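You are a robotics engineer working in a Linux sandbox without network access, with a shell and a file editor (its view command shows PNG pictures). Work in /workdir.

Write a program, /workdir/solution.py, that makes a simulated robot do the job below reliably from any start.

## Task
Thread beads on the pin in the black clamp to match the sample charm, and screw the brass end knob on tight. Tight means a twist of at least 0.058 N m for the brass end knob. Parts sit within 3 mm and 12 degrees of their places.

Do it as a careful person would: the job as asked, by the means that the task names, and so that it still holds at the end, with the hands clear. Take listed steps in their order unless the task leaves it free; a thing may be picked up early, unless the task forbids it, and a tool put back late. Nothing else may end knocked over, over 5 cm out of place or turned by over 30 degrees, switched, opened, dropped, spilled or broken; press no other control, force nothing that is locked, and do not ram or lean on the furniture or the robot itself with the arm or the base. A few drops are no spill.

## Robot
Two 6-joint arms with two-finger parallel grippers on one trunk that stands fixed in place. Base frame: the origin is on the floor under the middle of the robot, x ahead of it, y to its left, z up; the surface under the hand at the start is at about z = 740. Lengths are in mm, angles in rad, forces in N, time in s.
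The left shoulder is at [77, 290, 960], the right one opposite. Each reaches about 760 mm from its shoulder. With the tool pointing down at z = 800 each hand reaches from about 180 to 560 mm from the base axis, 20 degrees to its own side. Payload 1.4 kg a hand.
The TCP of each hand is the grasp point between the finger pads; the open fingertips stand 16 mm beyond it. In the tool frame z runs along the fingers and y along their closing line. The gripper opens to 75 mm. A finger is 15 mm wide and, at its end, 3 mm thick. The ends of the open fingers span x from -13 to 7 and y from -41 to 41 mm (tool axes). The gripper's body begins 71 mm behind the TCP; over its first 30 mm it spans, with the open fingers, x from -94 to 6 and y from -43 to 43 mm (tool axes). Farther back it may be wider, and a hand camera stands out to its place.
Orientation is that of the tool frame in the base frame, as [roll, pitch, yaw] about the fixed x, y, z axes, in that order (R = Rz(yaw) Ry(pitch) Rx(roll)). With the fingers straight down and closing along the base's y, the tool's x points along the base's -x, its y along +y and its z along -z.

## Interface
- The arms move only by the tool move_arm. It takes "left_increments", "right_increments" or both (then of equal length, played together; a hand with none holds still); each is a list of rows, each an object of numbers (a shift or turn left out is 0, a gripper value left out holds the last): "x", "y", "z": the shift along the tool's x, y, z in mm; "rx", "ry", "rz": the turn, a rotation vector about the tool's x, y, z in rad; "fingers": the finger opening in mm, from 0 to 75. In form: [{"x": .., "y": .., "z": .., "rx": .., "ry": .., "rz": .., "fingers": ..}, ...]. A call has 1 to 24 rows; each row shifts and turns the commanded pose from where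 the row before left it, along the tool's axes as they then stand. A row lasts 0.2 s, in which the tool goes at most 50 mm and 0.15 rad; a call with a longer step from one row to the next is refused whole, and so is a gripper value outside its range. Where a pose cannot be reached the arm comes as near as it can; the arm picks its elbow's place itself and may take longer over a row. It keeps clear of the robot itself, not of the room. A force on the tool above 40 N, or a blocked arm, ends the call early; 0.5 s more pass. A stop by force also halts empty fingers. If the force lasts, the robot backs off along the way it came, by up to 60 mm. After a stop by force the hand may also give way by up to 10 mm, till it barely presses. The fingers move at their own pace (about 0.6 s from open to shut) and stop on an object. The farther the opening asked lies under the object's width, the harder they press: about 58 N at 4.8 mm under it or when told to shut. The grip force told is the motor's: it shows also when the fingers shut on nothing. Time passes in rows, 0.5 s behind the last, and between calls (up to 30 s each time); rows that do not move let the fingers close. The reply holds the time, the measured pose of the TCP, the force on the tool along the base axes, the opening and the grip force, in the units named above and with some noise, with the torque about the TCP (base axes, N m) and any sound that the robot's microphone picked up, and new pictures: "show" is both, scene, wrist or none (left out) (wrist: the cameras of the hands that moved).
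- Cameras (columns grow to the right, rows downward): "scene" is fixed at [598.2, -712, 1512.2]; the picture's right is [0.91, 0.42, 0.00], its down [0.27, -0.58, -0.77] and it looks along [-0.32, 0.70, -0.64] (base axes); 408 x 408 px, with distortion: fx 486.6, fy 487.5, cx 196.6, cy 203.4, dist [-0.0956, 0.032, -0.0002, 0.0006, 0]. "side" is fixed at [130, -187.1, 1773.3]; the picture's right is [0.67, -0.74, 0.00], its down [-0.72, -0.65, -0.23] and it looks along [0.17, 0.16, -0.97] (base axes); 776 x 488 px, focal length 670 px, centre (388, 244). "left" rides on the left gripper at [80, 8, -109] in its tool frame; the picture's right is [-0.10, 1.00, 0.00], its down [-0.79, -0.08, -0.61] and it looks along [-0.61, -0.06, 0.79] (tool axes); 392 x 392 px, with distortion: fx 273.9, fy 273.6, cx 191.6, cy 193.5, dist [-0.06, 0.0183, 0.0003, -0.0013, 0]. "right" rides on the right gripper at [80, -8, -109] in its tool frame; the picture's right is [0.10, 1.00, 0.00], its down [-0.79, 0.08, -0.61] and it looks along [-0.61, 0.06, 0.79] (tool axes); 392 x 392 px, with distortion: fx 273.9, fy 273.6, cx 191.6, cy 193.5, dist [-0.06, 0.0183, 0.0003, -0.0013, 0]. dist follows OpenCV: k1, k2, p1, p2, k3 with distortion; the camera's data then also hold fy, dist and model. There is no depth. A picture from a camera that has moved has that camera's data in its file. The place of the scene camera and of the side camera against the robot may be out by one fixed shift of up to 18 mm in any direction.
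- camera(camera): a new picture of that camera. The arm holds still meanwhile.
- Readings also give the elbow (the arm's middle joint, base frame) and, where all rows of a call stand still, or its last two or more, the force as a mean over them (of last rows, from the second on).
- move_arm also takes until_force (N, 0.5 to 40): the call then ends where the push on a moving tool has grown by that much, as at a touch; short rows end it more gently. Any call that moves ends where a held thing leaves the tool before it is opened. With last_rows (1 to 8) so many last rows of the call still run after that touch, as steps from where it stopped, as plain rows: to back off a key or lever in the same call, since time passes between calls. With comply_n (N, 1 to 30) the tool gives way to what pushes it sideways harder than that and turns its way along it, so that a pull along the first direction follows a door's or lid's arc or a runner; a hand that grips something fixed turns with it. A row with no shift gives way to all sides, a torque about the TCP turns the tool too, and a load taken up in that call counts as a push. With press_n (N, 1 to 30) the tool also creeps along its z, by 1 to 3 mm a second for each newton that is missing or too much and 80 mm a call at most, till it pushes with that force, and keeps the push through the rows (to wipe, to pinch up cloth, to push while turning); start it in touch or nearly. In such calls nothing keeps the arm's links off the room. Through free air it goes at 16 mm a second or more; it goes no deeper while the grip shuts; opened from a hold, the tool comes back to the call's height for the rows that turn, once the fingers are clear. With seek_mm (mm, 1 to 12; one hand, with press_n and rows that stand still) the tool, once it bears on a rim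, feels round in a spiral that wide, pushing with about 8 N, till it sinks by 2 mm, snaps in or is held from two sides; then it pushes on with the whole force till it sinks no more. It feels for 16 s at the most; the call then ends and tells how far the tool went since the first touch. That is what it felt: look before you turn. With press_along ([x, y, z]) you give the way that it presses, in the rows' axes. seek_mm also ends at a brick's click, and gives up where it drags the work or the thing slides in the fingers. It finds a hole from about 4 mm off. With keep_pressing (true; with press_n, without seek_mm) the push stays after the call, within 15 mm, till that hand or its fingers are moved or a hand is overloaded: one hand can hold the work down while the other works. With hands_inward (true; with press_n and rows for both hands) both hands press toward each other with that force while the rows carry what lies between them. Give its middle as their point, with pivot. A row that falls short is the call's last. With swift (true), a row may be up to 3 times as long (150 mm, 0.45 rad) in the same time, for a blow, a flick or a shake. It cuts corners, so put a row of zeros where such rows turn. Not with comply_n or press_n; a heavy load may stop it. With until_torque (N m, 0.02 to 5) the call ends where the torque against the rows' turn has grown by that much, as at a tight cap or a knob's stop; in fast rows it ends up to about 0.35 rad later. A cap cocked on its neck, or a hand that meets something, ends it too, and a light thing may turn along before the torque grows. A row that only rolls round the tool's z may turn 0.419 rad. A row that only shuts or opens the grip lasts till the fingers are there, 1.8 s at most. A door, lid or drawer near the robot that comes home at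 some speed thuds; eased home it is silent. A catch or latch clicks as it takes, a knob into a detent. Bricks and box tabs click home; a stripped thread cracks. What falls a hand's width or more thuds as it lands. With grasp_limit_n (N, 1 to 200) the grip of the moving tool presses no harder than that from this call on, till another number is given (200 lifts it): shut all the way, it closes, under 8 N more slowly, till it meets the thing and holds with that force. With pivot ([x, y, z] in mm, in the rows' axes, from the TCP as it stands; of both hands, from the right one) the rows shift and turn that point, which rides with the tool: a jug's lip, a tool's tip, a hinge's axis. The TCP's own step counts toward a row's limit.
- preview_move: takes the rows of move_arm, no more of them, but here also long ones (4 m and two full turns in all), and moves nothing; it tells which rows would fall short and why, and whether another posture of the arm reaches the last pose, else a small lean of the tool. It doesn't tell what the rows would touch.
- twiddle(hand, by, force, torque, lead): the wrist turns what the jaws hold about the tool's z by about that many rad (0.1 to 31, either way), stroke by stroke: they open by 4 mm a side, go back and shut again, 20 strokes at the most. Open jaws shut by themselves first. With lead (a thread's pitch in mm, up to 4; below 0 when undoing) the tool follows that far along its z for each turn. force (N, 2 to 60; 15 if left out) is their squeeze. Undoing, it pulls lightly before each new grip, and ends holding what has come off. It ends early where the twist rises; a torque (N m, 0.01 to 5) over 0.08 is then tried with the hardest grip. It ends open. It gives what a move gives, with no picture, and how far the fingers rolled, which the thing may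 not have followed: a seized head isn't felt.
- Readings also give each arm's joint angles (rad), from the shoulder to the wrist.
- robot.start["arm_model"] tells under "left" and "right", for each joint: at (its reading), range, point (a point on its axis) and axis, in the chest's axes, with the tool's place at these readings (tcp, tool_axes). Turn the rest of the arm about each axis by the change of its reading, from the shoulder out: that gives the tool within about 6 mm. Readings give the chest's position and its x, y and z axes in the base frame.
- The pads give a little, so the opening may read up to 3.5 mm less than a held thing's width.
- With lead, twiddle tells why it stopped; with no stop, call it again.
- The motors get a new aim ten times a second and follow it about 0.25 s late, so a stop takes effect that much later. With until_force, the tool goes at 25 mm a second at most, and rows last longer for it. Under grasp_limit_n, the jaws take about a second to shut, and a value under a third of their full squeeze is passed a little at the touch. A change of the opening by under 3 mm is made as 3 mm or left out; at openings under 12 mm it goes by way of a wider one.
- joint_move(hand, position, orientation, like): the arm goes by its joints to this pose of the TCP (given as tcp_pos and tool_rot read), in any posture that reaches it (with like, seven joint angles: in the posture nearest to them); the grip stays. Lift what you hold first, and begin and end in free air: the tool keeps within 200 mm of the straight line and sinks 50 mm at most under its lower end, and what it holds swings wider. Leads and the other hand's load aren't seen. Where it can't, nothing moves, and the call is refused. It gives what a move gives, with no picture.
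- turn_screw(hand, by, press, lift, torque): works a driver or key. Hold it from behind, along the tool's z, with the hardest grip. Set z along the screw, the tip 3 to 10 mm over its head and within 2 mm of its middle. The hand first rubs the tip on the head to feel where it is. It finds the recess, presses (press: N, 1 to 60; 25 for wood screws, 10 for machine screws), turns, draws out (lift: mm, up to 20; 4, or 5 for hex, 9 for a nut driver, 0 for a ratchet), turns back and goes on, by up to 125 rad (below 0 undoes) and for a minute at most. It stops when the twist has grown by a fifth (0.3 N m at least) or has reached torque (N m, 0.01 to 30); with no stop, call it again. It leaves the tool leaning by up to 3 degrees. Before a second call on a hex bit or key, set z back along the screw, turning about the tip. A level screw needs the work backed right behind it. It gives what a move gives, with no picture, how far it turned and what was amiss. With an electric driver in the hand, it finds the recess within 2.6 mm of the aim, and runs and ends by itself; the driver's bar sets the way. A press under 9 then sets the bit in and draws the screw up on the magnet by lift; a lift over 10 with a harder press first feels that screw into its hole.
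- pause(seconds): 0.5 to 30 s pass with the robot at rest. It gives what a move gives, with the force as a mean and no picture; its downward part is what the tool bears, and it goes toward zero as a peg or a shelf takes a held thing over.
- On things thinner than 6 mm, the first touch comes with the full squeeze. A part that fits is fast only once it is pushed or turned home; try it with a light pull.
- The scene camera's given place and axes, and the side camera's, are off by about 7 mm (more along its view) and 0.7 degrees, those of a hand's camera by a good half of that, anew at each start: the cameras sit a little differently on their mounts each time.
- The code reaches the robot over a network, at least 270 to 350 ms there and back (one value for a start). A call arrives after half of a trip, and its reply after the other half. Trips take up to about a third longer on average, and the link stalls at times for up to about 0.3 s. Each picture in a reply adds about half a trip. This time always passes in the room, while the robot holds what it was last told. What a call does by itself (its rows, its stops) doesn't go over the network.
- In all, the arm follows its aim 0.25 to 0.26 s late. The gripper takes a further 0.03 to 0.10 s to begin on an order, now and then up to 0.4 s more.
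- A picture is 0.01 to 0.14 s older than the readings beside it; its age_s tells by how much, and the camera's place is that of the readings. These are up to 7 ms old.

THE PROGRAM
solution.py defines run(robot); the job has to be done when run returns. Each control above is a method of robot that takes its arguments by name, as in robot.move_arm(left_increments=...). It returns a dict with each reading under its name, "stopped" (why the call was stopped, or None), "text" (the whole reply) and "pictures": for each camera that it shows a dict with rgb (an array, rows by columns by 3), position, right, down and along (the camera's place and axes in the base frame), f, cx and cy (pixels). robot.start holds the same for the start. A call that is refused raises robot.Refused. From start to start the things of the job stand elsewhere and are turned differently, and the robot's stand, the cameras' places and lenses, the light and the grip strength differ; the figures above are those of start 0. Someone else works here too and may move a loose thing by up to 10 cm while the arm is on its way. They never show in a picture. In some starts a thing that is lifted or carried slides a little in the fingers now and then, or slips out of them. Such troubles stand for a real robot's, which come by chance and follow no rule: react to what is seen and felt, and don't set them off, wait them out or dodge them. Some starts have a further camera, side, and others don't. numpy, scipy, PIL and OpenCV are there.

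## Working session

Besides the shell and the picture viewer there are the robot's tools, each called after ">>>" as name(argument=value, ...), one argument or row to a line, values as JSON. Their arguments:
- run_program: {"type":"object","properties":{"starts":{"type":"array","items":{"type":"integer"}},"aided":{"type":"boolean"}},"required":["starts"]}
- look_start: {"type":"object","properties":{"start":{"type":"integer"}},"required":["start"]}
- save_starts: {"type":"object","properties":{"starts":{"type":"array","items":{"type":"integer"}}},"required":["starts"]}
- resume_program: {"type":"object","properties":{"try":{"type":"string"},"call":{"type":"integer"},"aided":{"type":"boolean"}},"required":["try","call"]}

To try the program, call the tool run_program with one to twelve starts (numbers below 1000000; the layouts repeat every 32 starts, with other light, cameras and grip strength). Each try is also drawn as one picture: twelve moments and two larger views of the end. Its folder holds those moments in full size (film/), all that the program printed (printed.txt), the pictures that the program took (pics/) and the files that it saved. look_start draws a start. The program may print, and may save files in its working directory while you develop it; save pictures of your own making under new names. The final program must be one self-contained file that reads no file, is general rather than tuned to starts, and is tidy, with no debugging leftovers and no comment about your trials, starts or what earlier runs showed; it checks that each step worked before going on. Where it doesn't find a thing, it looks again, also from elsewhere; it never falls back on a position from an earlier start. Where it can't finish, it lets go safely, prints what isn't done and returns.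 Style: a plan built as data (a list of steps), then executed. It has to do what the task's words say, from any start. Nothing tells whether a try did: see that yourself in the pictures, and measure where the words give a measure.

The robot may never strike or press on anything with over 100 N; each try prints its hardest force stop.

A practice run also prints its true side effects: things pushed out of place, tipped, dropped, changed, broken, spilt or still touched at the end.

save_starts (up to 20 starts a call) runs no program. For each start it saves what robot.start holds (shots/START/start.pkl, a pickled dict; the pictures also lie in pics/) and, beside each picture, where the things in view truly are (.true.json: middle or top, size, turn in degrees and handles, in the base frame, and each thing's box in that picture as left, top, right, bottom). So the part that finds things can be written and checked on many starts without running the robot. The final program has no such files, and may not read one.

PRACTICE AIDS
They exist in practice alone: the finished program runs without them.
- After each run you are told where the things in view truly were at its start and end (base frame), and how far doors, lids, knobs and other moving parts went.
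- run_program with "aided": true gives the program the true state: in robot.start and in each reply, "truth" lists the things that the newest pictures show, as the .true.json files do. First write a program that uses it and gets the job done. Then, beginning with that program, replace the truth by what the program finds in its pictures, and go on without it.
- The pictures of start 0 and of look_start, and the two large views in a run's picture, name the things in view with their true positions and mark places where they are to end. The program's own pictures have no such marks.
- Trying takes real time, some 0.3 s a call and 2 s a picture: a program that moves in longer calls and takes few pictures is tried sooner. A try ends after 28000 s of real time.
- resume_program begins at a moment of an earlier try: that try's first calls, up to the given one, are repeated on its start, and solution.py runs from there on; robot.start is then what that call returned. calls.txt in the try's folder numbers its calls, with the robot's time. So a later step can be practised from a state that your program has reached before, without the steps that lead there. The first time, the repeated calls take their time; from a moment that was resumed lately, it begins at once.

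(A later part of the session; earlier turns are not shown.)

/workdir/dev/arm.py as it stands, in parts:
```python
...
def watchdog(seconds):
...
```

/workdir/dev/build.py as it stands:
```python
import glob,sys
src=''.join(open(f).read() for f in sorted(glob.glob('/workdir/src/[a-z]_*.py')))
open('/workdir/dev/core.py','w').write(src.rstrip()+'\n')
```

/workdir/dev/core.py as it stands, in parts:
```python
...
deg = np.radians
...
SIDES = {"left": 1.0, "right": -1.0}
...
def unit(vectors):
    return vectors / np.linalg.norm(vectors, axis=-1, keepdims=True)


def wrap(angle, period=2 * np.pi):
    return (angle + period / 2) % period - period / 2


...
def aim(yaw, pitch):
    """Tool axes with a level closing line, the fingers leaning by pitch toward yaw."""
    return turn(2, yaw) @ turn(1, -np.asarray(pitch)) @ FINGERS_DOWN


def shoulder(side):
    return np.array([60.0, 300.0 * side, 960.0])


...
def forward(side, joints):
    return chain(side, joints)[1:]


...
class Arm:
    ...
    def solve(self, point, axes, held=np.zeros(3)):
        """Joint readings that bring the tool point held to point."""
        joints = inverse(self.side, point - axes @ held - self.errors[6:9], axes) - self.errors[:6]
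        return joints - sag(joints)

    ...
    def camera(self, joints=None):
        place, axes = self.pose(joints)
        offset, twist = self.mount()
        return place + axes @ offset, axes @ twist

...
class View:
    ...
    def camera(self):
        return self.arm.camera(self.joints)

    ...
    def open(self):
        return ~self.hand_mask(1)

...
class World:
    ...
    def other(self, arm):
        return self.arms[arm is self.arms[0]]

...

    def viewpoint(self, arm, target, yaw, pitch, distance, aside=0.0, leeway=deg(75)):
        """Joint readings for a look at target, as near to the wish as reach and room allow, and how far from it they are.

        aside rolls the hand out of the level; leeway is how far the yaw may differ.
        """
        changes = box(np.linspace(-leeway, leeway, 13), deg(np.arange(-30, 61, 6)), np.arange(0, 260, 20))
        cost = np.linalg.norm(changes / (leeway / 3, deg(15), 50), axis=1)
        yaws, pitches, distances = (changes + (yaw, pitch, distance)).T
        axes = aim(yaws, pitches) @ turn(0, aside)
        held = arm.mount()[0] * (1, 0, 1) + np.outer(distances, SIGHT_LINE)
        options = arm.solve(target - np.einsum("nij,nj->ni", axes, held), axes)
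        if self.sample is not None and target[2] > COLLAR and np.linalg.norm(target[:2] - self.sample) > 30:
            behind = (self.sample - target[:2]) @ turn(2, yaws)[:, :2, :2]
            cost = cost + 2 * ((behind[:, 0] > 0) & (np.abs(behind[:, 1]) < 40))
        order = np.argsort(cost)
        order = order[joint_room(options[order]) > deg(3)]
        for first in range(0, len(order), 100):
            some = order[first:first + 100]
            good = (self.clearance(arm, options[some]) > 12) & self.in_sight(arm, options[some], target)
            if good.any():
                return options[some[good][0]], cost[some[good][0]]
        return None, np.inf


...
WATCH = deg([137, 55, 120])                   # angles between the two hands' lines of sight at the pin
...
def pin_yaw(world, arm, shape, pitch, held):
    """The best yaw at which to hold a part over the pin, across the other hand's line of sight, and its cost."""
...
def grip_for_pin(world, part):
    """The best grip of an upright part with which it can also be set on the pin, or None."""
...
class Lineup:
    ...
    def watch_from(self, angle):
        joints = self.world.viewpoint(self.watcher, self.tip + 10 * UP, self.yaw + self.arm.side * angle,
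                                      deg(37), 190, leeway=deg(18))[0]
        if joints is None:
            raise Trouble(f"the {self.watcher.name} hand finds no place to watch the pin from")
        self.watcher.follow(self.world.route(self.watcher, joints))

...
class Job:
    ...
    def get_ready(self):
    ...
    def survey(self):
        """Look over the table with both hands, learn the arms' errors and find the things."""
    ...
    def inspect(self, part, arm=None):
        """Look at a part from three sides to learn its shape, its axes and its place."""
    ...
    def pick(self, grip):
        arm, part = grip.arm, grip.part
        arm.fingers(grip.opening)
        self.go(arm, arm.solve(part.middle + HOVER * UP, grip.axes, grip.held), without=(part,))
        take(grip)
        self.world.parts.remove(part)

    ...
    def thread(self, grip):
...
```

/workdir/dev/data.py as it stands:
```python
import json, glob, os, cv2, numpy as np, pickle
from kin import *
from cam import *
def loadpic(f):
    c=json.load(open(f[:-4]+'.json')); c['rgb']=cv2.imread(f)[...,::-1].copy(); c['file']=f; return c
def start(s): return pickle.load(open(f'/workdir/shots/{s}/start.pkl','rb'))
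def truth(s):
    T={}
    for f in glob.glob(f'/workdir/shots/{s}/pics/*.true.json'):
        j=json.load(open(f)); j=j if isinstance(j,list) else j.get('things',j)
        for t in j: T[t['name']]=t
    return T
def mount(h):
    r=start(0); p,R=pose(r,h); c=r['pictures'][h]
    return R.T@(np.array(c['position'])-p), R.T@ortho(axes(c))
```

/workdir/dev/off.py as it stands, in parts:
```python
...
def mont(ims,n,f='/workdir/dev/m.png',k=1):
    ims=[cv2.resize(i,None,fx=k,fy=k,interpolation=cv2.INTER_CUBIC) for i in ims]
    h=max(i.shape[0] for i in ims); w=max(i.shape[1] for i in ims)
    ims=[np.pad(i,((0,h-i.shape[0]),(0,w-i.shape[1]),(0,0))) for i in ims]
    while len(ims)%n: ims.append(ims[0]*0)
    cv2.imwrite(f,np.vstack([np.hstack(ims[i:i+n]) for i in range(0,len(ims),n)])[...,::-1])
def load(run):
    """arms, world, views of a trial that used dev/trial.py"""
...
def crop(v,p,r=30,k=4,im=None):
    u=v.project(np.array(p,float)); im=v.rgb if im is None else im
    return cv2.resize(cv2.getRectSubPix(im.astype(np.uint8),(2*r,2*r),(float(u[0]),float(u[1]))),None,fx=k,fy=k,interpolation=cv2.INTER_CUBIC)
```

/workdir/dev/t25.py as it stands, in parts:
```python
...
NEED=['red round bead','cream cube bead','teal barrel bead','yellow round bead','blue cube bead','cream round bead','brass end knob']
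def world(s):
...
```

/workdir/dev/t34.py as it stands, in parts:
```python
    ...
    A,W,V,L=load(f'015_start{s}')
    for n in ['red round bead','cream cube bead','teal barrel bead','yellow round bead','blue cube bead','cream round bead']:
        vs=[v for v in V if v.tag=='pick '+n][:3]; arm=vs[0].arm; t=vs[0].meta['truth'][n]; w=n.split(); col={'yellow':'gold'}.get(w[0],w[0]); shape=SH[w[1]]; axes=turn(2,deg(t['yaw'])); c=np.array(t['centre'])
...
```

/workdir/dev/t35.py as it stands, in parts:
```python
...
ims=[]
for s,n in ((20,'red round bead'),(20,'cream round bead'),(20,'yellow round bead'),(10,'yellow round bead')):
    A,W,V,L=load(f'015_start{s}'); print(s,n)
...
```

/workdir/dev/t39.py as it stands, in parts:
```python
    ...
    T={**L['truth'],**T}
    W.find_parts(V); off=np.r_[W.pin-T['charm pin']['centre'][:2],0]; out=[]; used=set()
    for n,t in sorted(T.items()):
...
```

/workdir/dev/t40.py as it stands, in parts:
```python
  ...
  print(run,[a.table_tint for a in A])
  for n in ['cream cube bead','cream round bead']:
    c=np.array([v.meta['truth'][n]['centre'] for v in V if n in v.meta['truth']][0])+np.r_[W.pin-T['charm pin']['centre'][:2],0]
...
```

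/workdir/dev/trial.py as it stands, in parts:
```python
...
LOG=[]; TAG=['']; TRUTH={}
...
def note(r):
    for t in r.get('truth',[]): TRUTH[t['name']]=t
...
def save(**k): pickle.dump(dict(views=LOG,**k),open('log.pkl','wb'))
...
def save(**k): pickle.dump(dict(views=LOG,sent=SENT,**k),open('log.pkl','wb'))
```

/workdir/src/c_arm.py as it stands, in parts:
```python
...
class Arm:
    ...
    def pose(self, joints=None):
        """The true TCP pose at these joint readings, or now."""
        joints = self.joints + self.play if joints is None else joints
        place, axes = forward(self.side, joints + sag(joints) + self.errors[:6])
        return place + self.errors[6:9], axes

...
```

```bash
cd /workdir; sed -i 's/axes = aim(yaws, pitches) @ turn(0, aside)/axes = aim(yaws, pitches) @ turn(0, aside) @ Rotation.from_rotvec(roll * SIGHT_LINE).as_matrix()/; s/aside=0.0, leeway=deg(75)):/aside=0.0, leeway=deg(75), roll=0.0):/' src/e_world.py; python dev/build.py; cd dev; cat > t42.py <<'EOF'
from t25 import *
import core as C
for s in (3,6,12,30):
    W,P=world(s)
    for n in NEED[:2]:
        out=[]
        for a in W.arms: a.joints=C.PARKED*(a.side,1,1,1,1,1); a.opening=75
        g=C.grip_for_pin(W,P[n])
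        a=g.arm; o=W.other(a); yaw=C.pin_yaw(W,a,P[n].shape,g.pitch,g.held)[0]; tip=np.r_[W.pin,900]
        a.joints=a.solve(tip+18*C.UP,C.aim(yaw,g.pitch),g.mouth); a.opening=20
        for roll in (-90,-60,-30,0,30,60,90):
            j,c=W.viewpoint(o,tip+10*C.UP,yaw+a.side*C.WATCH[0],C.deg(37),190,leeway=C.deg(18),roll=C.deg(roll)*a.side)
            if j is None: out.append('nowatch'.ljust(12)); continue
            r=tip-o.camera(j)[0]
            out.append('%4.0f %3.0f %3.0f'%(a.side*np.degrees(C.wrap(np.arctan2(r[1],r[0])-yaw)),np.degrees(np.arcsin(-C.unit(r)[2])),np.linalg.norm(r)))
        print(s,a.name[0],'p%2.0f'%np.degrees(g.pitch),' |'.join(out))
A,W,V,L=load('015_start3'); tip=np.r_[W.pin,900]
print([(int(np.linalg.norm(tip-v.camera()[0])),int(np.degrees(np.arcsin(-C.unit(tip-v.camera()[0])[2])))) for v in V if v.tag=='watch red round bead'])
EOF
timeout 550 python t42.py
```

```text
3 r p20  137  16 253 | 135  21 274 | 141  15 273 | 139   8 251 | 139   7 251 | 138  13 272 | 137   7 251
3 r p32  137  22 254 | 138  21 274 | 139  15 253 | 139  26 274 | 139  25 274 | 138  19 273 | 137  18 253
6 r p44  137  33 275 | 138  22 254 | 139  21 254 | 139  20 253 | 139  19 253 | 138  30 275 | 137  30 255
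6 l p16  137  16 253 | 138  15 273 | 138   9 271 | 139  14 272 | 133   7 251 | 135  13 272 | 137  12 272
12 l p24  134  22 254 | 138  21 274 | 138  15 273 | 139  20 273 | 138  13 272 | 138  13 272 | 137  18 273
12 l p24  134  22 254 | 138  21 274 | 138  15 273 | 139  20 273 | 138  19 273 | 138  13 272 | 140  12 252
30 r p24  134  22 254 | 138  21 274 | 139   9 252 | 139  20 273 | 136   7 251 | 129   7 251 | 128   7 251
30 l p40  137  16 253 | 138  16 253 | 139  21 254 | 139  20 253 | 133  19 253 | 123  13 252 | 119  18 253
[(153, 41), (313, 12), (295, 9), (273, 6), (272, 10), (271, 9), (292, 15), (272, 15), (153, 41)]
```

```bash
cd /workdir; sed -i 's/ @ Rotation.from_rotvec(roll \* SIGHT_LINE).as_matrix()//; s/, roll=0.0):/):/' src/e_world.py; sed -i 's/deg(37), 190, leeway=deg(18))/deg(40), 230, leeway=deg(18))/' src/h_hand.py; python dev/build.py
cat >> dev/trial.py <<'EOF'
import builtins
_out=open('say.txt','w')
def say(*a):
    print(*a,file=_out); _out.flush()
C.say=say
def tr(n):
    t=TRUTH.get(n); return t and (t['centre'],t['yaw'],t['tilt'])
EOF
cat > solution.py <<'EOF'
import sys; sys.path.insert(0,'/workdir/dev')
from trial import *
deg=C.deg
NAMES=['red round bead','cream cube bead','teal barrel bead','yellow round bead','blue cube bead','cream round bead']
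def run(robot):
    watchdog(3000); note(robot.start); J=C.Job(robot); W=J.world
    try:
        J.get_ready(); TAG[0]='survey'; J.survey()
        say('pin',W.pin,tr('charm pin'),len(W.parts),'parts')
        for n in NAMES:
            say('=====',n,tr(n),len(LOG)); TAG[0]=n
            off=np.r_[W.pin-TRUTH['charm pin']['centre'][:2],0]
            part=min(W.parts,key=lambda p:np.linalg.norm(p.middle-TRUTH[n]['centre']-off))
            J.inspect(part)
            grip=C.grip_for_pin(W,part); say(grip.arm.name,np.degrees([grip.yaw,grip.pitch]),grip.held,grip.opening)
            TAG[0]='pick '+n; J.pick(grip); say(' true',tr(n))
            TAG[0]='thread '+n; J.thread(grip); say(' true',tr(n),tr('charm pin')); print(n,tr(n)[0],end=';')
    except Exception as e: say(traceback.format_exc()); print(repr(e))
    save(pin=W.pin,sample=W.sample,boards=W.boards,truth=TRUTH)
EOF
cat > dev/lint.sh <<'EOF'
cd /workdir; python dev/build.py && python -m pyflakes dev/core.py 2>/dev/null || python -c "import sys; sys.path.insert(0,'dev'); import core"
EOF
sh dev/lint.sh
```

```text
(no output)
```

>>> run_program(
  starts=[3,12,20],
  aided=true,
)

```text
start 3: the program ran to its end; ended at 1051 s after 641 calls; force stops 0; side effects: none; picture: runs/017_start3/film.png
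truly, at the start (base frame, mm): red round bead middle [327.0, -259.0, 749.0], turned -148.0 degrees; cream cube bead middle [419.0, 44.0, 748.0], turned 28.0 degrees; teal barrel bead middle [430.0, -285.0, 751.0], turned -140.0 degrees; yellow round bead middle [339.0, -72.0, 749.0], turned -178.0 degrees; blue cube bead middle [343.0, 40.0, 748.0], turned -146.0 degrees; cream round bead middle [532.0, -92.0, 749.0], turned -48.0 degrees; brass end knob middle [583.0, -273.0, 748.0], turned 19.0 degrees; blue barrel bead middle [435.0, -171.0, 759.0], turned -90.0 degrees; dark bead board middle [435.0, -195.0, 747.0], turned -90.0 degrees; red cube bead middle [387.0, 111.0, 756.0], turned -90.0 degrees; pale bead board middle [435.0, 135.0, 747.0], turned -90.0 degrees; teal round bead middle [435.0, 111.0, 757.0], turned -90.0 degrees; charm pin middle [465.0, -30.0, 826.0], turned -90.0 degrees; bearing cap middle [495.0, -492.0, 754.0], turned -90.0 degrees; bearing cap middle [495.0, -537.0, 754.0], turned -90.0 degrees; sample charm middle [630.0, -62.0, 825.0], turned -59.0 degrees
truly, at the end (base frame, mm): red round bead middle [465.0, -29.0, 791.0], turned -134.0 degrees; cream cube bead middle [465.0, -29.0, 809.0], turned 18.0 degrees; teal barrel bead middle [466.0, -30.0, 828.0], turned -73.0 degrees; yellow round bead middle [465.0, -30.0, 848.0], turned -150.0 degrees; blue cube bead middle [464.0, -30.0, 866.0], turned -124.0 degrees; cream round bead middle [464.0, -30.0, 883.0], turned -21.0 degrees; brass end knob middle [583.0, -273.0, 748.0], turned 19.0 degrees; charm pin middle [465.0, -30.0, 826.0], turned -90.0 degrees; blue barrel bead middle [435.0, -171.0, 759.0], turned -90.0 degrees; dark bead board middle [435.0, -195.0,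 747.0], turned -90.0 degrees; teal round bead middle [435.0, 111.0, 757.0], turned -90.0 degrees; red cube bead middle [387.0, 111.0, 756.0], turned -90.0 degrees; sample charm middle [630.0, -62.0, 825.0], turned -59.0 degrees; pale bead board middle [435.0, 135.0, 747.0], turned -90.0 degrees
red round bead [465.0, -29.0, 791.0];cream cube bead [465.0, -29.0, 809.0];teal barrel bead [466.0, -30.0, 828.0];yellow round bead [465.0, -30.0, 848.0];blue cube bead [464.0, -30.0, 866.0];cream round bead [464.0, -30.0, 883.0];

start 12: the program ran to its end; ended at 1183 s after 708 calls; force stops 0; side effects: bead cream round is still touched; picture: runs/017_start12/film.png
truly, at the start (base frame, mm): red round bead middle [288.0, -114.0, 749.0], turned 58.0 degrees; cream cube bead middle [386.0, -45.0, 748.0], turned -166.0 degrees; teal barrel bead middle [552.0, -188.0, 751.0], turned 173.0 degrees; yellow round bead middle [317.0, 232.0, 749.0], turned 130.0 degrees; blue cube bead middle [302.0, 136.0, 748.0], turned 115.0 degrees; cream round bead middle [526.0, -50.0, 749.0], turned 142.0 degrees; brass end knob middle [541.0, 13.0, 748.0], turned 46.0 degrees; blue barrel bead middle [435.0, -121.0, 759.0], turned -90.0 degrees; red cube bead middle [387.0, 161.0, 756.0], turned -90.0 degrees; dark bead board middle [435.0, -145.0, 747.0], turned -90.0 degrees; charm pin middle [465.0, 20.0, 826.0], turned -90.0 degrees; teal round bead middle [435.0, 161.0, 757.0], turned -90.0 degrees; pale bead board middle [435.0, 185.0, 747.0], turned -90.0 degrees; sample charm middle [582.0, 147.0, 825.0], turned -106.0 degrees; bearing cap middle [495.0, -442.0, 754.0], turned -90.0 degrees
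truly, at the end (base frame, mm): red round bead middle [466.0, 21.0, 791.0], turned 61.0 degrees; cream cube bead middle [465.0, 21.0, 809.0], turned -156.0 degrees; teal barrel bead middle [465.0, 20.0, 828.0], turned -130.0 degrees; yellow round bead middle [465.0, 20.0, 848.0], turned 115.0 degrees; blue cube bead middle [464.0, 21.0, 866.0], turned 113.0 degrees; cream round bead middle [465.0, 32.0, 915.0], turned 163.0 degrees; brass end knob middle [541.0, 13.0, 748.0], turned 46.0 degrees; charm pin middle [465.0, 20.0, 826.0], turned -90.0 degrees; teal round bead middle [435.0, 161.0, 757.0], turned -90.0 degrees; sample charm middle [582.0, 147.0, 825.0], turned -106.0 degrees; blue barrel bead middle [435.0, -121.0, 759.0], turned -90.0 degrees; red cube bead middle [387.0, 161.0, 756.0], turned -90.0 degrees; pale bead board middle [435.0, 185.0, 747.0], turned -90.0 degrees; dark bead board middle [435.0, -145.0, 747.0], turned -90.0 degrees
red round bead [466.0, 21.0, 791.0];cream cube bead [465.0, 21.0, 809.0];teal barrel bead [465.0, 20.0, 828.0];yellow round bead [464.0, 20.0, 848.0];blue cube bead [464.0, 20.0, 866.0];Trouble('the left arm has no clear way')

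start 20: the program ran to its end; ended at 990 s after 601 calls; force stops 0; side effects: none; picture: runs/017_start20/film.png
truly, at the start (base frame, mm): red round bead middle [555.0, -9.0, 749.0], turned 166.0 degrees; cream cube bead middle [281.0, 122.0, 748.0], turned -85.0 degrees; teal barrel bead middle [335.0, 134.0, 751.0], turned 2.0 degrees; yellow round bead middle [239.0, 222.0, 749.0], turned 168.0 degrees; blue cube bead middle [361.0, 23.0, 748.0], turned 4.0 degrees; cream round bead middle [603.0, -107.0, 749.0], turned -56.0 degrees; brass end knob middle [439.0, -210.0, 748.0], turned -148.0 degrees; charm pin middle [415.0, 70.0, 826.0], turned -90.0 degrees; blue barrel bead middle [385.0, -71.0, 759.0], turned -90.0 degrees; dark bead board middle [385.0, -95.0, 747.0], turned -90.0 degrees; red cube bead middle [337.0, 211.0, 756.0], turned -90.0 degrees; teal round bead middle [385.0, 211.0, 757.0], turned -90.0 degrees; pale bead board middle [385.0, 235.0, 747.0], turned -90.0 degrees; sample charm middle [530.0, 146.0, 825.0], turned -95.0 degrees; bearing cap middle [445.0, -392.0, 754.0], turned -90.0 degrees; bearing cap middle [445.0, -437.0, 754.0], turned -90.0 degrees
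truly, at the end (base frame, mm): red round bead middle [416.0, 70.0, 791.0], turned -146.0 degrees; cream cube bead middle [414.0, 70.0, 809.0], turned -64.0 degrees; teal barrel bead middle [415.0, 69.0, 828.0], turned -21.0 degrees; yellow round bead middle [415.0, 71.0, 848.0], turned -173.0 degrees; blue cube bead middle [414.0, 71.0, 866.0], turned -60.0 degrees; cream round bead middle [416.0, 69.0, 883.0], turned 4.0 degrees; brass end knob middle [439.0, -210.0, 748.0], turned -148.0 degrees; charm pin middle [415.0, 70.0, 826.0], turned -90.0 degrees; blue barrel bead middle [385.0, -71.0, 759.0], turned -90.0 degrees; dark bead board middle [385.0, -95.0, 747.0], turned -90.0 degrees; sample charm middle [530.0, 146.0, 825.0], turned -95.0 degrees; teal round bead middle [385.0, 211.0, 757.0], turned -90.0 degrees; red cube bead middle [337.0, 211.0, 756.0], turned -90.0 degrees; pale bead board middle [385.0, 235.0, 747.0], turned -90.0 degrees
red round bead [416.0, 70.0, 791.0];cream cube bead [414.0, 70.0, 809.0];teal barrel bead [415.0, 69.0, 828.0];yellow round bead [415.0, 71.0, 848.0];blue cube bead [414.0, 70.0, 866.0];cream round bead [416.0, 69.0, 883.0];
```

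```bash
cd /workdir; for s in 3 12 20; do echo "## $s"; grep -E "=====|SUNK|touch|width|low|true" runs/017_start$s/say.txt | sed 's/=====/\n=/; s/  */ /g' | tr -d '\n' | sed 's/= /\n/g' | cut -c1-420; echo; done; tail -32 runs/017_start12/say.txt
```

```text
## 3

red round bead ([327.0, -259.0, 749.0], -148.0, 0) 26 touch 0.7 [-0.28 1.43 -1.53] [-3.8, -2.76, 13.59] width 20.1 16.5 true ([329.0, -259.0, 785.0], -150.0, 1) SUNK True 10.3 [ 0.02 0.03 10.19] [-2.23, -1.05, 0.86] low [ -1.59 -0.82 -62.37] [6.2, 3.52, -0.27] true ([465.0, -29.0, 791.0], -134.0, 0) ([465.0, -30.0, 826.0], -90.0, 0)
cream cube bead ([419.0, 44.0, 748.0], 28.0, 0) 51 touch 0.3 [-0.41 0.19 -1.72] [-2.65, 1.98, 7.67] width 15.6 15.8 true ([414.0, 47.0, 778.0], 28.0, 2) SUNK True 13.6 [ 0.61 -0.16 14.04] [-5.66, 3.43, -1.46] low [ -0.97 0.66 -59.48] [5.46, -3.66, 0.08] true ([465.0, -29.0, 809.0], 18.0, 0) ([465.0, -30.0, 826.0], -90.0, 0)
teal barrel bead ([430.0, -285.0, 751.0], -140.0, 0) 72 touch -0.4 [-0.79 0.66 -2.87] [-3.19, 0.1, 9.12] width 14.4 15.6 true ([429.0, -285.0, 783.0], -140.0, 0) SUNK True 11.6 [-0.8 -0.31 10.87] [-3.41, -1.63, 0.08] low [ -1.13 1.28 -62.28] [5.8, 3.17, -0.43] true ([466.0, -30.0, 828.0], -73.0, 0) ([465.0, -30.0, 826.0], -90.0, 0)
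yellow round bead ([339.0, -72.0, 749.0], -178.0, 0) 96 touch 0.8 [-0.66 -1.26 -1.36] [-4.66, -2.88, 10.68] width 20.1 16.6 true ([337.0, -74.0, 782.0], -177.0, 4) SUNK True 10.3 [ 0.25 -0.59 9.4 ] [-4.34, -1.82, -0.16] low [ 0.91 0.91 -56.25] [5.83, 3.62, 2.01] true ([465.0, -30.0, 848.0], -150.0, 0) ([465.0, -30.0, 826.0], -90.0, 0)
blue cube bead ([343.0, 40.0, 748.0], -146.0, 0) 114 touch -0.4 [ 0.13 -0.58 -2.48] [-2.7, -2.49, 7.17] width 15.6 16.1 true ([342.0, 37.0, 778.0], -146.0, 1) SUNK True 11.9 [-1.23 -1.17 10.79] [-3.6, -2.12, -0.43] low [ -2.34 0.91 -41.74] [6.53, 4.04, 0.71] true ([464.0, -30.0, 866.0], -123.0, 0) ([465.0, -30.0, 826.0], -90.0, 0)
cream round bead ([532.0, -92.0, 749.0], -48.0, 0) 138 touch -0.4 [-1.8 -1.46 -2.54] [-2.74, -0.68, 6.04] width 20.5 16.7 true ([531.0, -98.0, 777.0], -47.0, 2) SUNK True 10.0 [-0.03 -0.3 9.78] [-2.19, -1.13, 0.37] low [ -2.78 -0.58 -23.25] [6.29, 3.24, 1.28] true ([464.0, -30.0, 883.0], -21.0, 0) ([465.0, -30.0, 826.0], -90.0, 0)

## 12

red round bead ([288.0, -114.0, 749.0], 58.0, 0) 26 touch -1.7 [-2.55 0.91 -3.77] [-3.98, -3.86, 16.89] width 20.2 16.8 true ([289.0, -115.0, 783.0], 61.0, 2) SUNK True 10.3 [ 0.96 -0.63 9.79] [-0.37, -0.45, 1.77] low [ -1.19 0.85 -54.47] [2.38, 0.96, 1.22] true ([466.0, 21.0, 791.0], 61.0, 0) ([465.0, 20.0, 826.0], -90.0, 0)
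cream cube bead ([386.0, -45.0, 748.0], -166.0, 0) 46 touch 0.4 [ 0.48 0.65 -1.6 ] [-3.71, 3.97, 6.34] width 15.5 17.0 true ([384.0, -45.0, 778.0], -166.0, 1) SUNK True 11.9 [ 1.1 -0.02 11.52] [-3.91, 1.86, -0.37] low [ -1.88 -0.52 -61.9 ] [6.11, -3.09, -0.61] true ([465.0, 21.0, 809.0], -156.0, 0) ([465.0, 20.0, 826.0], -90.0, 0)
teal barrel bead ([552.0, -188.0, 751.0], 173.0, 0) 72 touch -1.1 [-1.15 -0.65 -3.42] [-4.46, -1.08, 7.23] width 13.6 15.9 true ([551.0, -188.0, 778.0], 171.0, 1) SUNK True 12.7 [ 1.53 -0.15 13.3 ] [-1.63, -1.26, 1.0] low [ -0.18 0.65 -52.23] [0.74, 0.87, 1.96] true ([465.0, 20.0, 828.0], -130.0, 0) ([465.0, 20.0, 826.0], -90.0, 0)
yellow round bead ([317.0, 232.0, 749.0], 130.0, 0) 90 touch -1.4 [-1.24 -1.08 -3.37] [-4.47, 1.27, 13.46] width 20.6 16.6 true ([317.0, 231.0, 785.0], 132.0, 1) SUNK True 13.5 [-0.63 -0.28 13.51] [-6.59, 4.27, -1.26] low [ -0.03 -2.76 -57.15] [6.29, -4.7, 0.57] true ([464.0, 20.0, 848.0], 115.0, 0) ([465.0, 20.0, 826.0], -90.0, 0)
blue cube bead ([302.0, 136.0, 748.0], 115.0, 0) 108 touch -0.6 [-0.36 -0.59 -2.79] [-3.51, 3.82, 12.51] width 15.5 16.0 true ([304.0, 137.0, 784.0], 115.0, 2) SUNK True 10.1 [-0.06 -0.55 9.55] [-3.45, 2.32, -1.12] low [ -0.89 -0.58 -38.63] [5.98, -3.86, 0.63] true ([464.0, 20.0, 866.0], 113.0, 0) ([465.0, 20.0, 826.0], -90.0, 0)
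cream round bead ([526.0, -50.0, 749.0], 142.0, 0) 133 touch -2.1 [-1.23 0.03 -4.26] [-3.53, -2.2, 6.22] width 20.6 16.5 true ([525.0, -51.0, 775.0], 142.0, 2) SUNK True 13.0 [-2.77 -3.07 11.76] [-2.33, -1.69, 0.73] SUNK True 10.1 [-4.39 1.97 11.66] [-1.12, -0.96, 1.09] SUNK False -1.0 [ 2.58 -0.74 -0.19] [-0.24, -0.29, 1.64] TAG[0]='thread '+n; J.thread(grip); say(' true',tr(n),tr('charm pin')); print(n,tr(n)[0],end

## 20

red round bead ([555.0, -9.0, 749.0], 166.0, 0) 26 touch -2.0 [-0.29 -1.72 -4.1 ] [-5.46, -3.43, 5.62] width 20.5 17.2 true ([550.0, -13.0, 772.0], 168.0, 2) SUNK True 12.8 [ 1.21 0.09 13.45] [-2.71, -2.53, -0.3] low [ -1.29 -1.59 -64.02] [4.36, 3.78, 0.36] true ([416.0, 70.0, 791.0], -146.0, 0) ([415.0, 70.0, 826.0], -90.0, 0)
cream cube bead ([281.0, 122.0, 748.0], -85.0, 0) 53 touch 0.8 [-1.96 -1.72 -1.29] [-2.63, 2.64, 10.06] width 15.5 16.8 true ([280.0, 122.0, 783.0], -85.0, 1) SUNK True 13.4 [-0.04 0.66 13.02] [-1.39, 0.49, 0.99] low [ -0.81 0.38 -59.06] [4.39, -2.8, 0.13] true ([414.0, 70.0, 809.0], -64.0, 0) ([415.0, 70.0, 826.0], -90.0, 0)
teal barrel bead ([335.0, 134.0, 751.0], 2.0, 0) 74 touch 0.3 [-1.08 -0.28 -2.19] [-3.08, 3.04, 10.04] width 14.2 16.6 true ([333.0, 134.0, 786.0], 2.0, 1) SUNK True 10.8 [-0.88 0.5 9.57] [-0.08, 0.33, 1.74] low [ -0.06 -1.54 -58.27] [3.53, -2.09, 0.61] true ([415.0, 69.0, 828.0], -21.0, 0) ([415.0, 70.0, 826.0], -90.0, 0)
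yellow round bead ([239.0, 222.0, 749.0], 168.0, 0) 90 touch -0.6 [-0.87 -0.11 -2.6 ] [-3.63, 0.69, 15.21] width 18.8 16.7 true ([236.0, 224.0, 786.0], 154.0, 17) SUNK False 6.3 [-0.6 0.71 5.9 ] [-1.56, 0.95, 3.79] low [ -0.87 -0.53 -50.98] [1.15, -0.47, 1.98] true ([415.0, 71.0, 848.0], -174.0, 0) ([415.0, 70.0, 826.0], -90.0, 0)
blue cube bead ([361.0, 23.0, 748.0], 4.0, 0) 112 touch 0.2 [-0.3 -0.59 -1.89] [-1.98, 1.65, 7.44] width 15.5 16.2 true ([356.0, 24.0, 781.0], 5.0, 2) SUNK True 11.8 [-0.54 0.16 11.79] [-1.07, 0.12, 1.27] low [ -1.91 -0.01 -36.7 ] [2.72, -1.84, 0.94] true ([414.0, 70.0, 866.0], -61.0, 0) ([415.0, 70.0, 826.0], -90.0, 0)
cream round bead ([603.0, -107.0, 749.0], -56.0, 0) 131 touch -0.7 [ 0.07 1.44 -2.75] [-1.41, -0.68, 3.56] width 19.1 16.8 true ([597.0, -108.0, 776.0], -54.0, 4) SUNK True 12.8 [ 0.92 -0.63 13.02] [-2.04, -1.59, 0.8] low [ 0.63 -3.21 -24.88] [6.29, 4.9, 1.05] true ([416.0, 69.0, 883.0], 4.0, 0) ([415.0, 70.0, 826.0], -90.0, 0)

  pin right [ 1.18 -0.06  0.5 ] clarity 1.04
  pin left [ 0.14  0.43 -0.84] clarity 1.35
 measure far -0.71 high -2.18 score 0.52 tip [468.98  22.1  895.04] miss [ 1.91 -0.92  6.39]
 hold [ 2.2   0.17 11.47] [ 0.01 -0.06  0.01] fault 0.20
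  pin right [-0.57 -0.96 -1.76] clarity 1.07
  pin left [ 0.1   0.08 -0.08] clarity 1.32
 measure far -0.37 high -0.23 score 0.61 tip [468.82  22.54 895.28] miss [1.4  0.4  6.73]
 hold [ 2.21  0.11 11.48] [0.05 0.04 0.03] fault 0.20
  pin right [-0.3  -0.98 -1.75] clarity 1.01
  pin left [-0.29  0.65 -1.71] clarity 1.22
 measure far -0.89 high 0.34 score 0.55 tip [468.96  23.42 894.94] miss [1.32 0.37 5.46]
 hold [ 2.26  0.15 11.51] [ 0.03 -0.05  0.02] fault 0.18
  pin right [ 0.2   0.61 -1.86] clarity 0.96
  pin left [-0.61  1.47 -6.68] clarity 1.16
 measure far -0.44 high -0.81 score 0.56 tip [469.12  23.83 895.75] miss [ 2.6  -0.76  0.19]
 SUNK False -1.0 [ 2.58 -0.74 -0.19] [-0.24, -0.29, 1.64]
Traceback (most recent call last):
  File "solution.py", line 17, in run
    TAG[0]='thread '+n; J.thread(grip); say(' true',tr(n),tr('charm pin')); print(n,tr(n)[0],end=';')
                        ~~~~~~~~^^^^^^
  File "/workdir/dev/core.py", line 1561, in thread
    lineup = self.set_on_pin(grip, 10)
  File "/workdir/dev/core.py", line 1550, in set_on_pin
    lineup.watch_from(angle)
    ~~~~~~~~~~~~~~~~~^^^^^^^
  File "/workdir/dev/core.py", line 1395, in watch_from
    self.watcher.follow(self.world.route(self.watcher, joints))
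                        ~~~~~~~~~~~~~~~~^^^^^^^^^^^^^^^^^^^^^^
  File "/workdir/dev/core.py", line 870, in route
    raise Trouble(f"the {arm.name} arm has no clear way")
core.Trouble: the left arm has no clear way
```

```bash
cd /workdir; awk '/===== yellow/,/true/' runs/017_start20/say.txt; awk '/===== cream round/,/true/' runs/017_start20/say.txt; awk '/===== cream round/,/SUNK/' runs/017_start12/say.txt | tail -n +12; grep -h " at " runs/017*/say.txt | awk '{print $2}' | sort | uniq -c; grep -c measure runs/017*/say.txt
```

```text
===== yellow round bead ([239.0, 222.0, 749.0], 168.0, 0) 90
inspect left gold round [237.84 225.08 750.01] tilt 0 fault 0.12 miss 0.3
left [-90.  12.] [0.62 0.   9.89] 35
 sight [ 0.16  0.53 -0.06] fill 0.81 fault 0.06
 sight [ 0.1  -0.59  0.07] fill 0.81 fault 0.07
 sight [ 0.02  0.06 -0.01] fill 0.83 fault 0.10
 touch -0.6 [-0.87 -0.11 -2.6 ] [-3.63, 0.69, 15.21]
 sight [-0.54  1.13 -0.  ] fill 0.79 fault 0.10
 sight [-0.46 -0.07 -0.14] fill 0.80 fault 0.10
 at False [-2.48 -2.28  0.08]
 sight [ 0.15 -0.12  0.84] fill 0.83 fault 0.09
 at False [-0.08  0.56  0.3 ]
 sight [-0.02 -0.04  0.19] fill 0.83 fault 0.08
 at False [0.72 0.18 0.87]
 width 18.8 16.7
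 hold [-0.32 -0.    9.26] [-1.29 -0.15 -0.97] fault 0.07
 true ([236.0, 224.0, 786.0], 154.0, 17)
===== cream round bead ([603.0, -107.0, 749.0], -56.0, 0) 131
inspect right cream round [ 600.69 -105.25  746.89] tilt 0 fault 0.12 miss 1.1
right [20. 28.] [ 1.41  0.   10.71] 35
 sight [-0.51  1.05  0.  ] fill 0.81 fault 0.18
 sight [-1.83 -0.4  -0.32] fill 0.82 fault 0.20
 sight [-2.03 -1.51 -0.49] fill 0.80 fault 0.23
 touch -0.7 [ 0.07  1.44 -2.75] [-1.41, -0.68, 3.56]
 sight [9.24 5.29 0.01] fill 0.63 fault 0.39
 sight [ 0.35 -0.87 -0.19] fill 0.77 fault 0.42
 at True [-0.01 -0.79 -1.06]
 sight [ 0.6  -1.83 -1.22] fill 0.77 fault 0.47
 at True [-0.04 -2.16 -0.96]
 sight [-0.49  1.33  1.09] fill 0.76 fault 0.49
 at True [0.3  1.26 0.28]
 sight [-0.03  0.16  0.31] fill 0.78 fault 0.48
 at True [0.38 0.07 0.62]
 width 19.1 16.8
 hold [ 0.77  0.   10.37] [2.14 1.26 1.33] fault 0.32
 true ([597.0, -108.0, 776.0], -54.0, 4)
 at True [-0.72  0.67 -4.47]
 sight [-0.86  0.7   0.25] fill 0.72 fault 0.23
 at False [-0.4   1.45 -1.17]
 sight [-0.15  0.07 -0.35] fill 0.72 fault 0.21
 at True [-0.25  0.21 -1.18]
 width 20.6 16.5
 hold [ 2.44  0.   11.63] [0.02 0.16 0.01] fault 0.24
 true ([525.0, -51.0, 775.0], 142.0, 2)
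 hold [ 2.45  0.16 11.64] [ 1.4  -2.63  0.95] fault 0.32
  pin right [-1.25 -0.95 -2.  ] clarity 1.11
  pin left [-0.51  1.46 -3.6 ] clarity 1.18
 measure far 1.17 high 1.34 score 0.68 tip [464.41  15.13 897.32] miss [-0.61 -0.16 18.47]
 hold [ 3.86 -2.47 12.59] [-1.54  2.68 -1.04] fault 0.23
  pin right [0.58 0.55 1.15] clarity 1.00
  pin left [0.45 0.   0.39] clarity 1.11
 measure far 2.20 high -0.84 score 0.75 tip [464.11  12.92 898.17] miss [-2.33 -3.25  9.45]
 hold [ 2.32  0.21 11.55] [-0.07 -0.04 -0.05] fault 0.19
  pin right [-0.99  1.45  1.81] clarity 0.96
  pin left [ 0.14 -0.    0.13] clarity 1.14
 measure far -1.00 high -0.03 score 0.74 tip [463.1   14.26 898.2 ] miss [0.86 1.26 8.88]
 hold [ 2.25  0.16 11.5 ] [ 0.01 -0.13  0.01] fault 0.21
  pin right [0.88 0.46 1.14] clarity 0.88
  pin left [ 0.26  0.22 -0.24] clarity 1.09
 measure far 0.12 high 0.09 score 0.75 tip [463.75  13.95 898.11] miss [ 0.14 -0.61  7.7 ]
 hold [ 2.26  0.04 11.51] [0.01 0.12 0.  ] fault 0.21
  pin right [-0.31  0.72  1.03] clarity 0.86
  pin left [ 0.06 -0.01  0.07] clarity 1.10
 measure far 0.18 high 0.32 score 0.75 tip [463.25  13.9  897.79] miss [-0.42  0.17  8.37]
 hold [ 2.27  0.16 11.51] [1.97 2.79 1.24] fault 0.36
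  pin right [ -0.73  -0.1  -16.5 ] clarity 1.02
  pin left [ -1.48  -0.43 -16.38] clarity 1.14
 measure far 5.13 high 3.38 score 0.69 tip [461.34   9.08 894.41] miss [ -4.17  -2.06 -11.76]
 SUNK True 13.0 [-2.77 -3.07 11.76] [-2.33, -1.69, 0.73]
     17 False
     24 True
runs/017_start12/say.txt:47
runs/017_start20/say.txt:31
runs/017_start3/say.txt:34
```

```bash
cd /workdir/dev; cat > t43.py <<'EOF'
from off import *
import sys
# crops of the views with a tag: run tag [run tag ...]
rows=[]; N=10
for run,tag in zip(sys.argv[1::2],sys.argv[2::2]):
    A,W,V,L=load(run); ims=[]
    for v in V:
        if v.tag==tag:
            if tag.startswith('pick') or tag.startswith('put'):
                p,R=v.arm.pose(v.joints); im=crop(v,p+R@[0,0,12],r=45,k=1.5)
            else:
                far=np.linalg.norm(v.camera()[0]-np.r_[W.pin,900]); im=crop(v,np.r_[W.pin,902],r=45 if far<200 else 27,k=1.5 if far<200 else 2.5)
            ims.append(im)
    ims=ims[:2*N]; rows+=ims+[ims[0]*0]*(-len(ims)%N)
mont(rows,N)
EOF
python t43.py 017_start20 'pick yellow round bead' 017_start20 'pick cream round bead' 017_start20 'thread yellow round bead' 017_start12 'thread cream round bead' 017_start3 'thread cream round bead'
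```

```text
(no output)
```

View /workdir/dev/m.png

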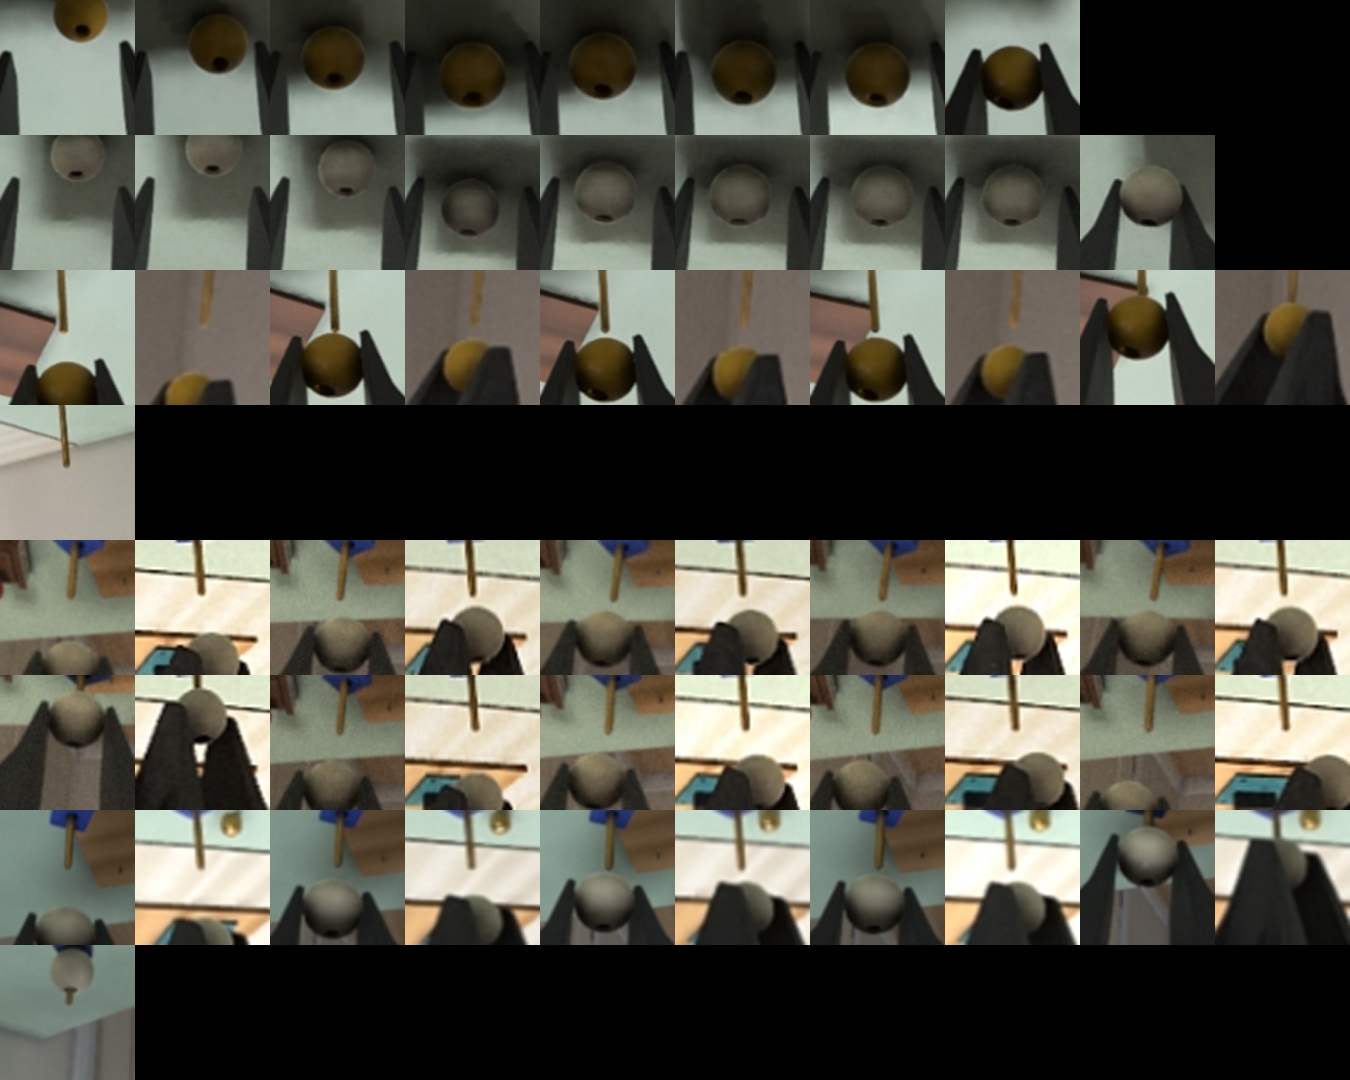

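```bash
cd /workdir/dev; cat > t44.py <<'EOF'
from off import *
import re,sys
for f in sorted(glob.glob('/workdir/runs/%s_*/say.txt'%sys.argv[1])):
    t=open(f).read()
    for b in t.split('=====')[1:]:
        g=re.search(r'\n(left|right) \[(.*?)\] \[(.*?)\]',b); w=re.search(r' width (\S+).*\n hold \[(.*?)\] \[(.*?)\].*\n true .*, (\d+)\)',b)
        at=re.findall(r' at \w+ \[(.*?)\]',b)
        if w: print(f.split('/')[-2][4:].ljust(8),b[1:12],g[1][0],'pitch',g[2].split()[1].ljust(3),'miss',' '.join(at[-1].split()).ljust(18),'w',w[1],'held',' '.join(w[2].split()).ljust(17),'shift',' '.join(w[3].split()).ljust(18),'tilt',w[4])
if len(sys.argv)>2:
  for s in (3,12,20):
    L=pickle.load(open(f'/workdir/runs/017_start{s}/log.pkl','rb')); out=[]
    for m in L['sent']:
        d=np.degrees(m['command']-m['before'])
        if d[1]>1 and np.abs(np.delete(d,1)).max()<1e-6:
            side=C.SIDES[m['arm']]; p=C.forward(side,m['after'])[0]; q=C.forward(side,m['before'])[0]
            out.append('%s%s r%.0f dz%.1f s%.1f'%(m['tag'][0],m['arm'][0],np.linalg.norm((p-C.shoulder(side))[:2]),q[2]-p[2],np.degrees(m['command']-m['after'])[1]))
    print(s,' | '.join(out))
EOF
python t44.py 017 x
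```

```text
start12  red round b r pitch 32. miss -0.87 0.01 0.71    w 20.2 held 1.95 -0. 9.71     shift 0.13 0.19 0.09     tilt 2
start12  cream cube  l pitch 24. miss -0.13 -0.03 1.26   w 15.5 held 0.84 -0. 11.13    shift -0.09 -0.12 -0.07  tilt 1
start12  teal barrel r pitch 32. miss -0.44 0.07 1.8     w 13.6 held 0.99 0. 7.75      shift 0.37 0.22 0.26     tilt 1
start12  yellow roun l pitch 20. miss 0.52 0.17 0.65     w 20.6 held 0.33 0. 9.96      shift -0.01 -0.13 -0.02  tilt 1
start12  blue cube b l pitch 24. miss -1.23 -0.03 0.48   w 15.5 held 2.17 0. 11.41     shift -0.16 -0.55 -0.14  tilt 2
start12  cream round r pitch 32. miss -0.25 0.21 -1.18   w 20.6 held 2.44 0. 11.63     shift 0.02 0.16 0.01     tilt 2
start20  red round b r pitch 28. miss -0.32 -0.58 1.69   w 20.5 held 0.88 -0. 9.07     shift 0.06 0.14 0.03     tilt 2
start20  cream cube  l pitch 16. miss -0.67 -0.49 0.02   w 15.5 held 1.46 -0. 11.64    shift -0.65 -0.18 -0.47  tilt 1
start20  teal barrel l pitch 24. miss 0.89 0.26 0.51     w 14.2 held 0.2 0. 9.39       shift 0.05 -0.22 0.02    tilt 1
start20  yellow roun l pitch 12. miss 0.72 0.18 0.87     w 18.8 held -0.32 -0. 9.26    shift -1.29 -0.15 -0.97  tilt 17
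start20  blue cube b l pitch 44. miss 0.33 -0.27 0.78    w 15.5 held 1.3 -0. 12.51     shift -0.4 -0.35 -0.3    tilt 2
start20  cream round r pitch 28. miss 0.38 0.07 0.62     w 19.1 held 0.77 0. 10.37     shift 2.14 1.26 1.33     tilt 4
start3   red round b r pitch 20. miss 0.09 0.17 -0.27    w 20.1 held 1.03 0. 10.69     shift -1.02 -0.03 -0.66  tilt 1
start3   cream cube  l pitch 32. miss -0.45 0.84 0.62    w 15.6 held 1.62 0. 11.9      shift -0.59 -0.26 -0.44  tilt 2
start3   teal barrel r pitch 24. miss -0.02 -0.42 -0.12  w 14.4 held 1.29 -0. 9.6      shift -0.19 0.19 -0.14   tilt 0
start3   yellow roun r pitch 24. miss 0.58 0.11 -0.29    w 20.1 held 0.8 0. 11.07      shift -0.64 0.09 -0.42   tilt 4
start3   blue cube b r pitch 20. miss 0.01 0.26 1.84     w 15.6 held 0.38 0. 10.38     shift -0.66 0.64 -0.48   tilt 1
start3   cream round r pitch 28. miss -0.12 0.19 -1.43   w 20.5 held 2.21 0. 11.91     shift -1.08 0.66 -0.74   tilt 2
3 pr r266 dz5.4 s1.4 | pr r266 dz0.1 s2.6 | tr r481 dz10.1 s1.4 | tr r480 dz8.0 s1.5 | pl r436 dz4.5 s1.9 | pl r436 dz0.1 s2.7 | tl r518 dz12.8 s1.3 | tl r517 dz9.4 s1.0 | pr r367 dz8.2 s1.3 | pr r367 dz0.1 s1.7 | pr r367 dz0.1 s2.1 | pr r367 dz0.1 s2.5 | tr r481 dz11.3 s1.2 | tr r480 dz8.4 s1.1 | pr r354 dz3.8 s2.0 | pr r354 dz0.2 s2.7 | tr r479 dz8.3 s1.6 | tr r478 dz11.7 s1.1 | pr r433 dz6.2 s1.6 | pr r433 dz0.2 s2.2 | pr r433 dz0.1 s2.7 | tr r479 dz9.5 s1.5 | tr r478 dz10.2 s1.3 | pr r510 dz5.0 s1.7 | pr r510 dz0.2 s2.4 | pr r510 dz0.1 s2.6 | pr r514 dz0.3 s1.3 | pr r514 dz0.4 s1.1 | tr r483 dz11.2 s1.2 | tr r482 dz5.9 s1.4 | tr r482 dz0.2 s1.5 | tr r482 dz0.2 s1.7
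12 pr r285 dz5.7 s1.4 | pr r285 dz0.1 s2.4 | pr r285 dz0.0 s2.7 | tr r509 dz10.4 s1.5 | tr r507 dz7.7 s2.0 | pl r475 dz4.4 s1.8 | pl r475 dz0.4 s2.5 | tl r488 dz0.2 s1.6 | tl r488 dz0.2 s1.7 | tl r488 dz0.7 s1.7 | tl r489 dz0.4 s1.1 | tl r487 dz9.6 s1.5 | tl r486 dz12.6 s1.3 | pr r501 dz7.1 s1.4 | pr r501 dz1.1 s1.7 | pr r501 dz0.1 s2.0 | pr r501 dz-0.0 s2.3 | pr r501 dz0.1 s2.6 | tr r510 dz10.7 s1.6 | tr r509 dz8.7 s1.4 | pl r262 dz6.8 s1.1 | pl r261 dz0.4 s1.9 | pl r262 dz0.4 s2.3 | pl r262 dz0.0 s2.6 | tl r489 dz10.1 s1.5 | tl r488 dz12.5 s0.9 | pl r290 dz6.7 s1.3 | pl r290 dz0.2 s2.2 | pl r290 dz0.3 s2.4 | tl r491 dz0.3 s1.1 | tl r490 dz12.1 s1.3 | tl r489 dz7.6 s1.3 | pr r521 dz5.3 s1.6 | pr r520 dz0.3 s2.3 | pr r520 dz0.2 s2.6 | pr r526 dz0.8 s1.2 | pr r524 dz0.2 s1.3 | tr r508 dz12.0 s1.0 | tr r508 dz0.3 s1.9 | tr r507 dz8.9 s1.7 | tr r515 dz1.8 s0.9 | tr r527 dz9.6 s1.5 | tr r526 dz8.9 s1.7 | tr r525 dz2.8 s1.9 | tr r519 dz9.1 s1.5 | tr r517 dz0.3 s0.9 | tr r516 dz5.1 s2.4
20 pr r571 dz6.8 s1.4 | pr r571 dz0.3 s1.8 | pr r570 dz0.5 s2.3 | pr r570 dz0.2 s2.6 | tr r512 dz10.9 s1.5 | tr r511 dz11.5 s1.5 | pl r283 dz5.9 s1.4 | pl r283 dz0.2 s2.5 | tl r423 dz9.9 s1.4 | tl r422 dz6.8 s1.7 | tl r421 dz5.1 s1.4 | pl r320 dz7.4 s1.3 | pl r320 dz0.2 s1.9 | pl r320 dz0.1 s2.5 | tl r422 dz0.3 s1.0 | tl r421 dz8.4 s1.6 | tl r420 dz6.8 s1.6 | tl r420 dz4.5 s1.7 | pl r196 dz6.2 s0.8 | pl r196 dz0.2 s2.2 | pl r196 dz0.1 s2.5 | tl r420 dz10.4 s1.4 | tl r419 dz5.8 s2.0 | tl r419 dz0.4 s2.6 | pl r407 dz5.7 s1.8 | pl r406 dz0.3 s2.5 | tl r420 dz8.8 s1.5 | tl r419 dz8.9 s1.4 | tl r418 dz4.2 s1.4 | pr r571 dz3.2 s1.9 | pr r570 dz3.1 s2.5 | tr r520 dz0.1 s1.1 | tr r519 dz10.8 s1.5 | tr r518 dz8.0 s1.7 | tr r517 dz3.9 s1.7
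```

```bash
cd /workdir/dev; cat > t45.py <<'EOF'
from off import *
from core import *
ims=[]
for run,n in (('017_start20','yellow round bead'),('017_start12','yellow round bead'),('017_start3','red round bead'),('017_start20','cream round bead'),('017_start3','yellow round bead'),('017_start20','red round bead')):
    A,W,V,L=load(run); vs=[v for v in V if v.tag=='thread '+n]; own,side=vs[2:4]
    p,R=own.arm.pose(own.joints); c=p+R@[0,0,8]
    ims.append(np.vstack([crop(own,c,r=36,k=3),crop(side,c,r=24,k=4.5)])**0.6*9.1)
    j=np.degrees([m['after'] for m in L['sent'] if m['tag']=='pick '+n][-4:]); print(n,(j[1:]-j[:-1])[1])
mont([i.astype(np.uint8) for i in ims],6)
EOF
python t45.py
```

```text
yellow round bead [ 0.12  0.02 -0.02  0.11 -0.07 -0.08]
yellow round bead [-0.11  0.   -0.   -0.01  0.01  0.05]
red round bead [-0.02  0.01 -0.01 -0.02 -0.02 -0.09]
cream round bead [ 0.01  0.01 -0.04  0.03  0.02  0.04]
yellow round bead [ 0.03 -0.   -0.   -0.   -0.13 -0.03]
red round bead [ 0.05  0.04  0.11 -0.09 -0.08 -0.14]
```

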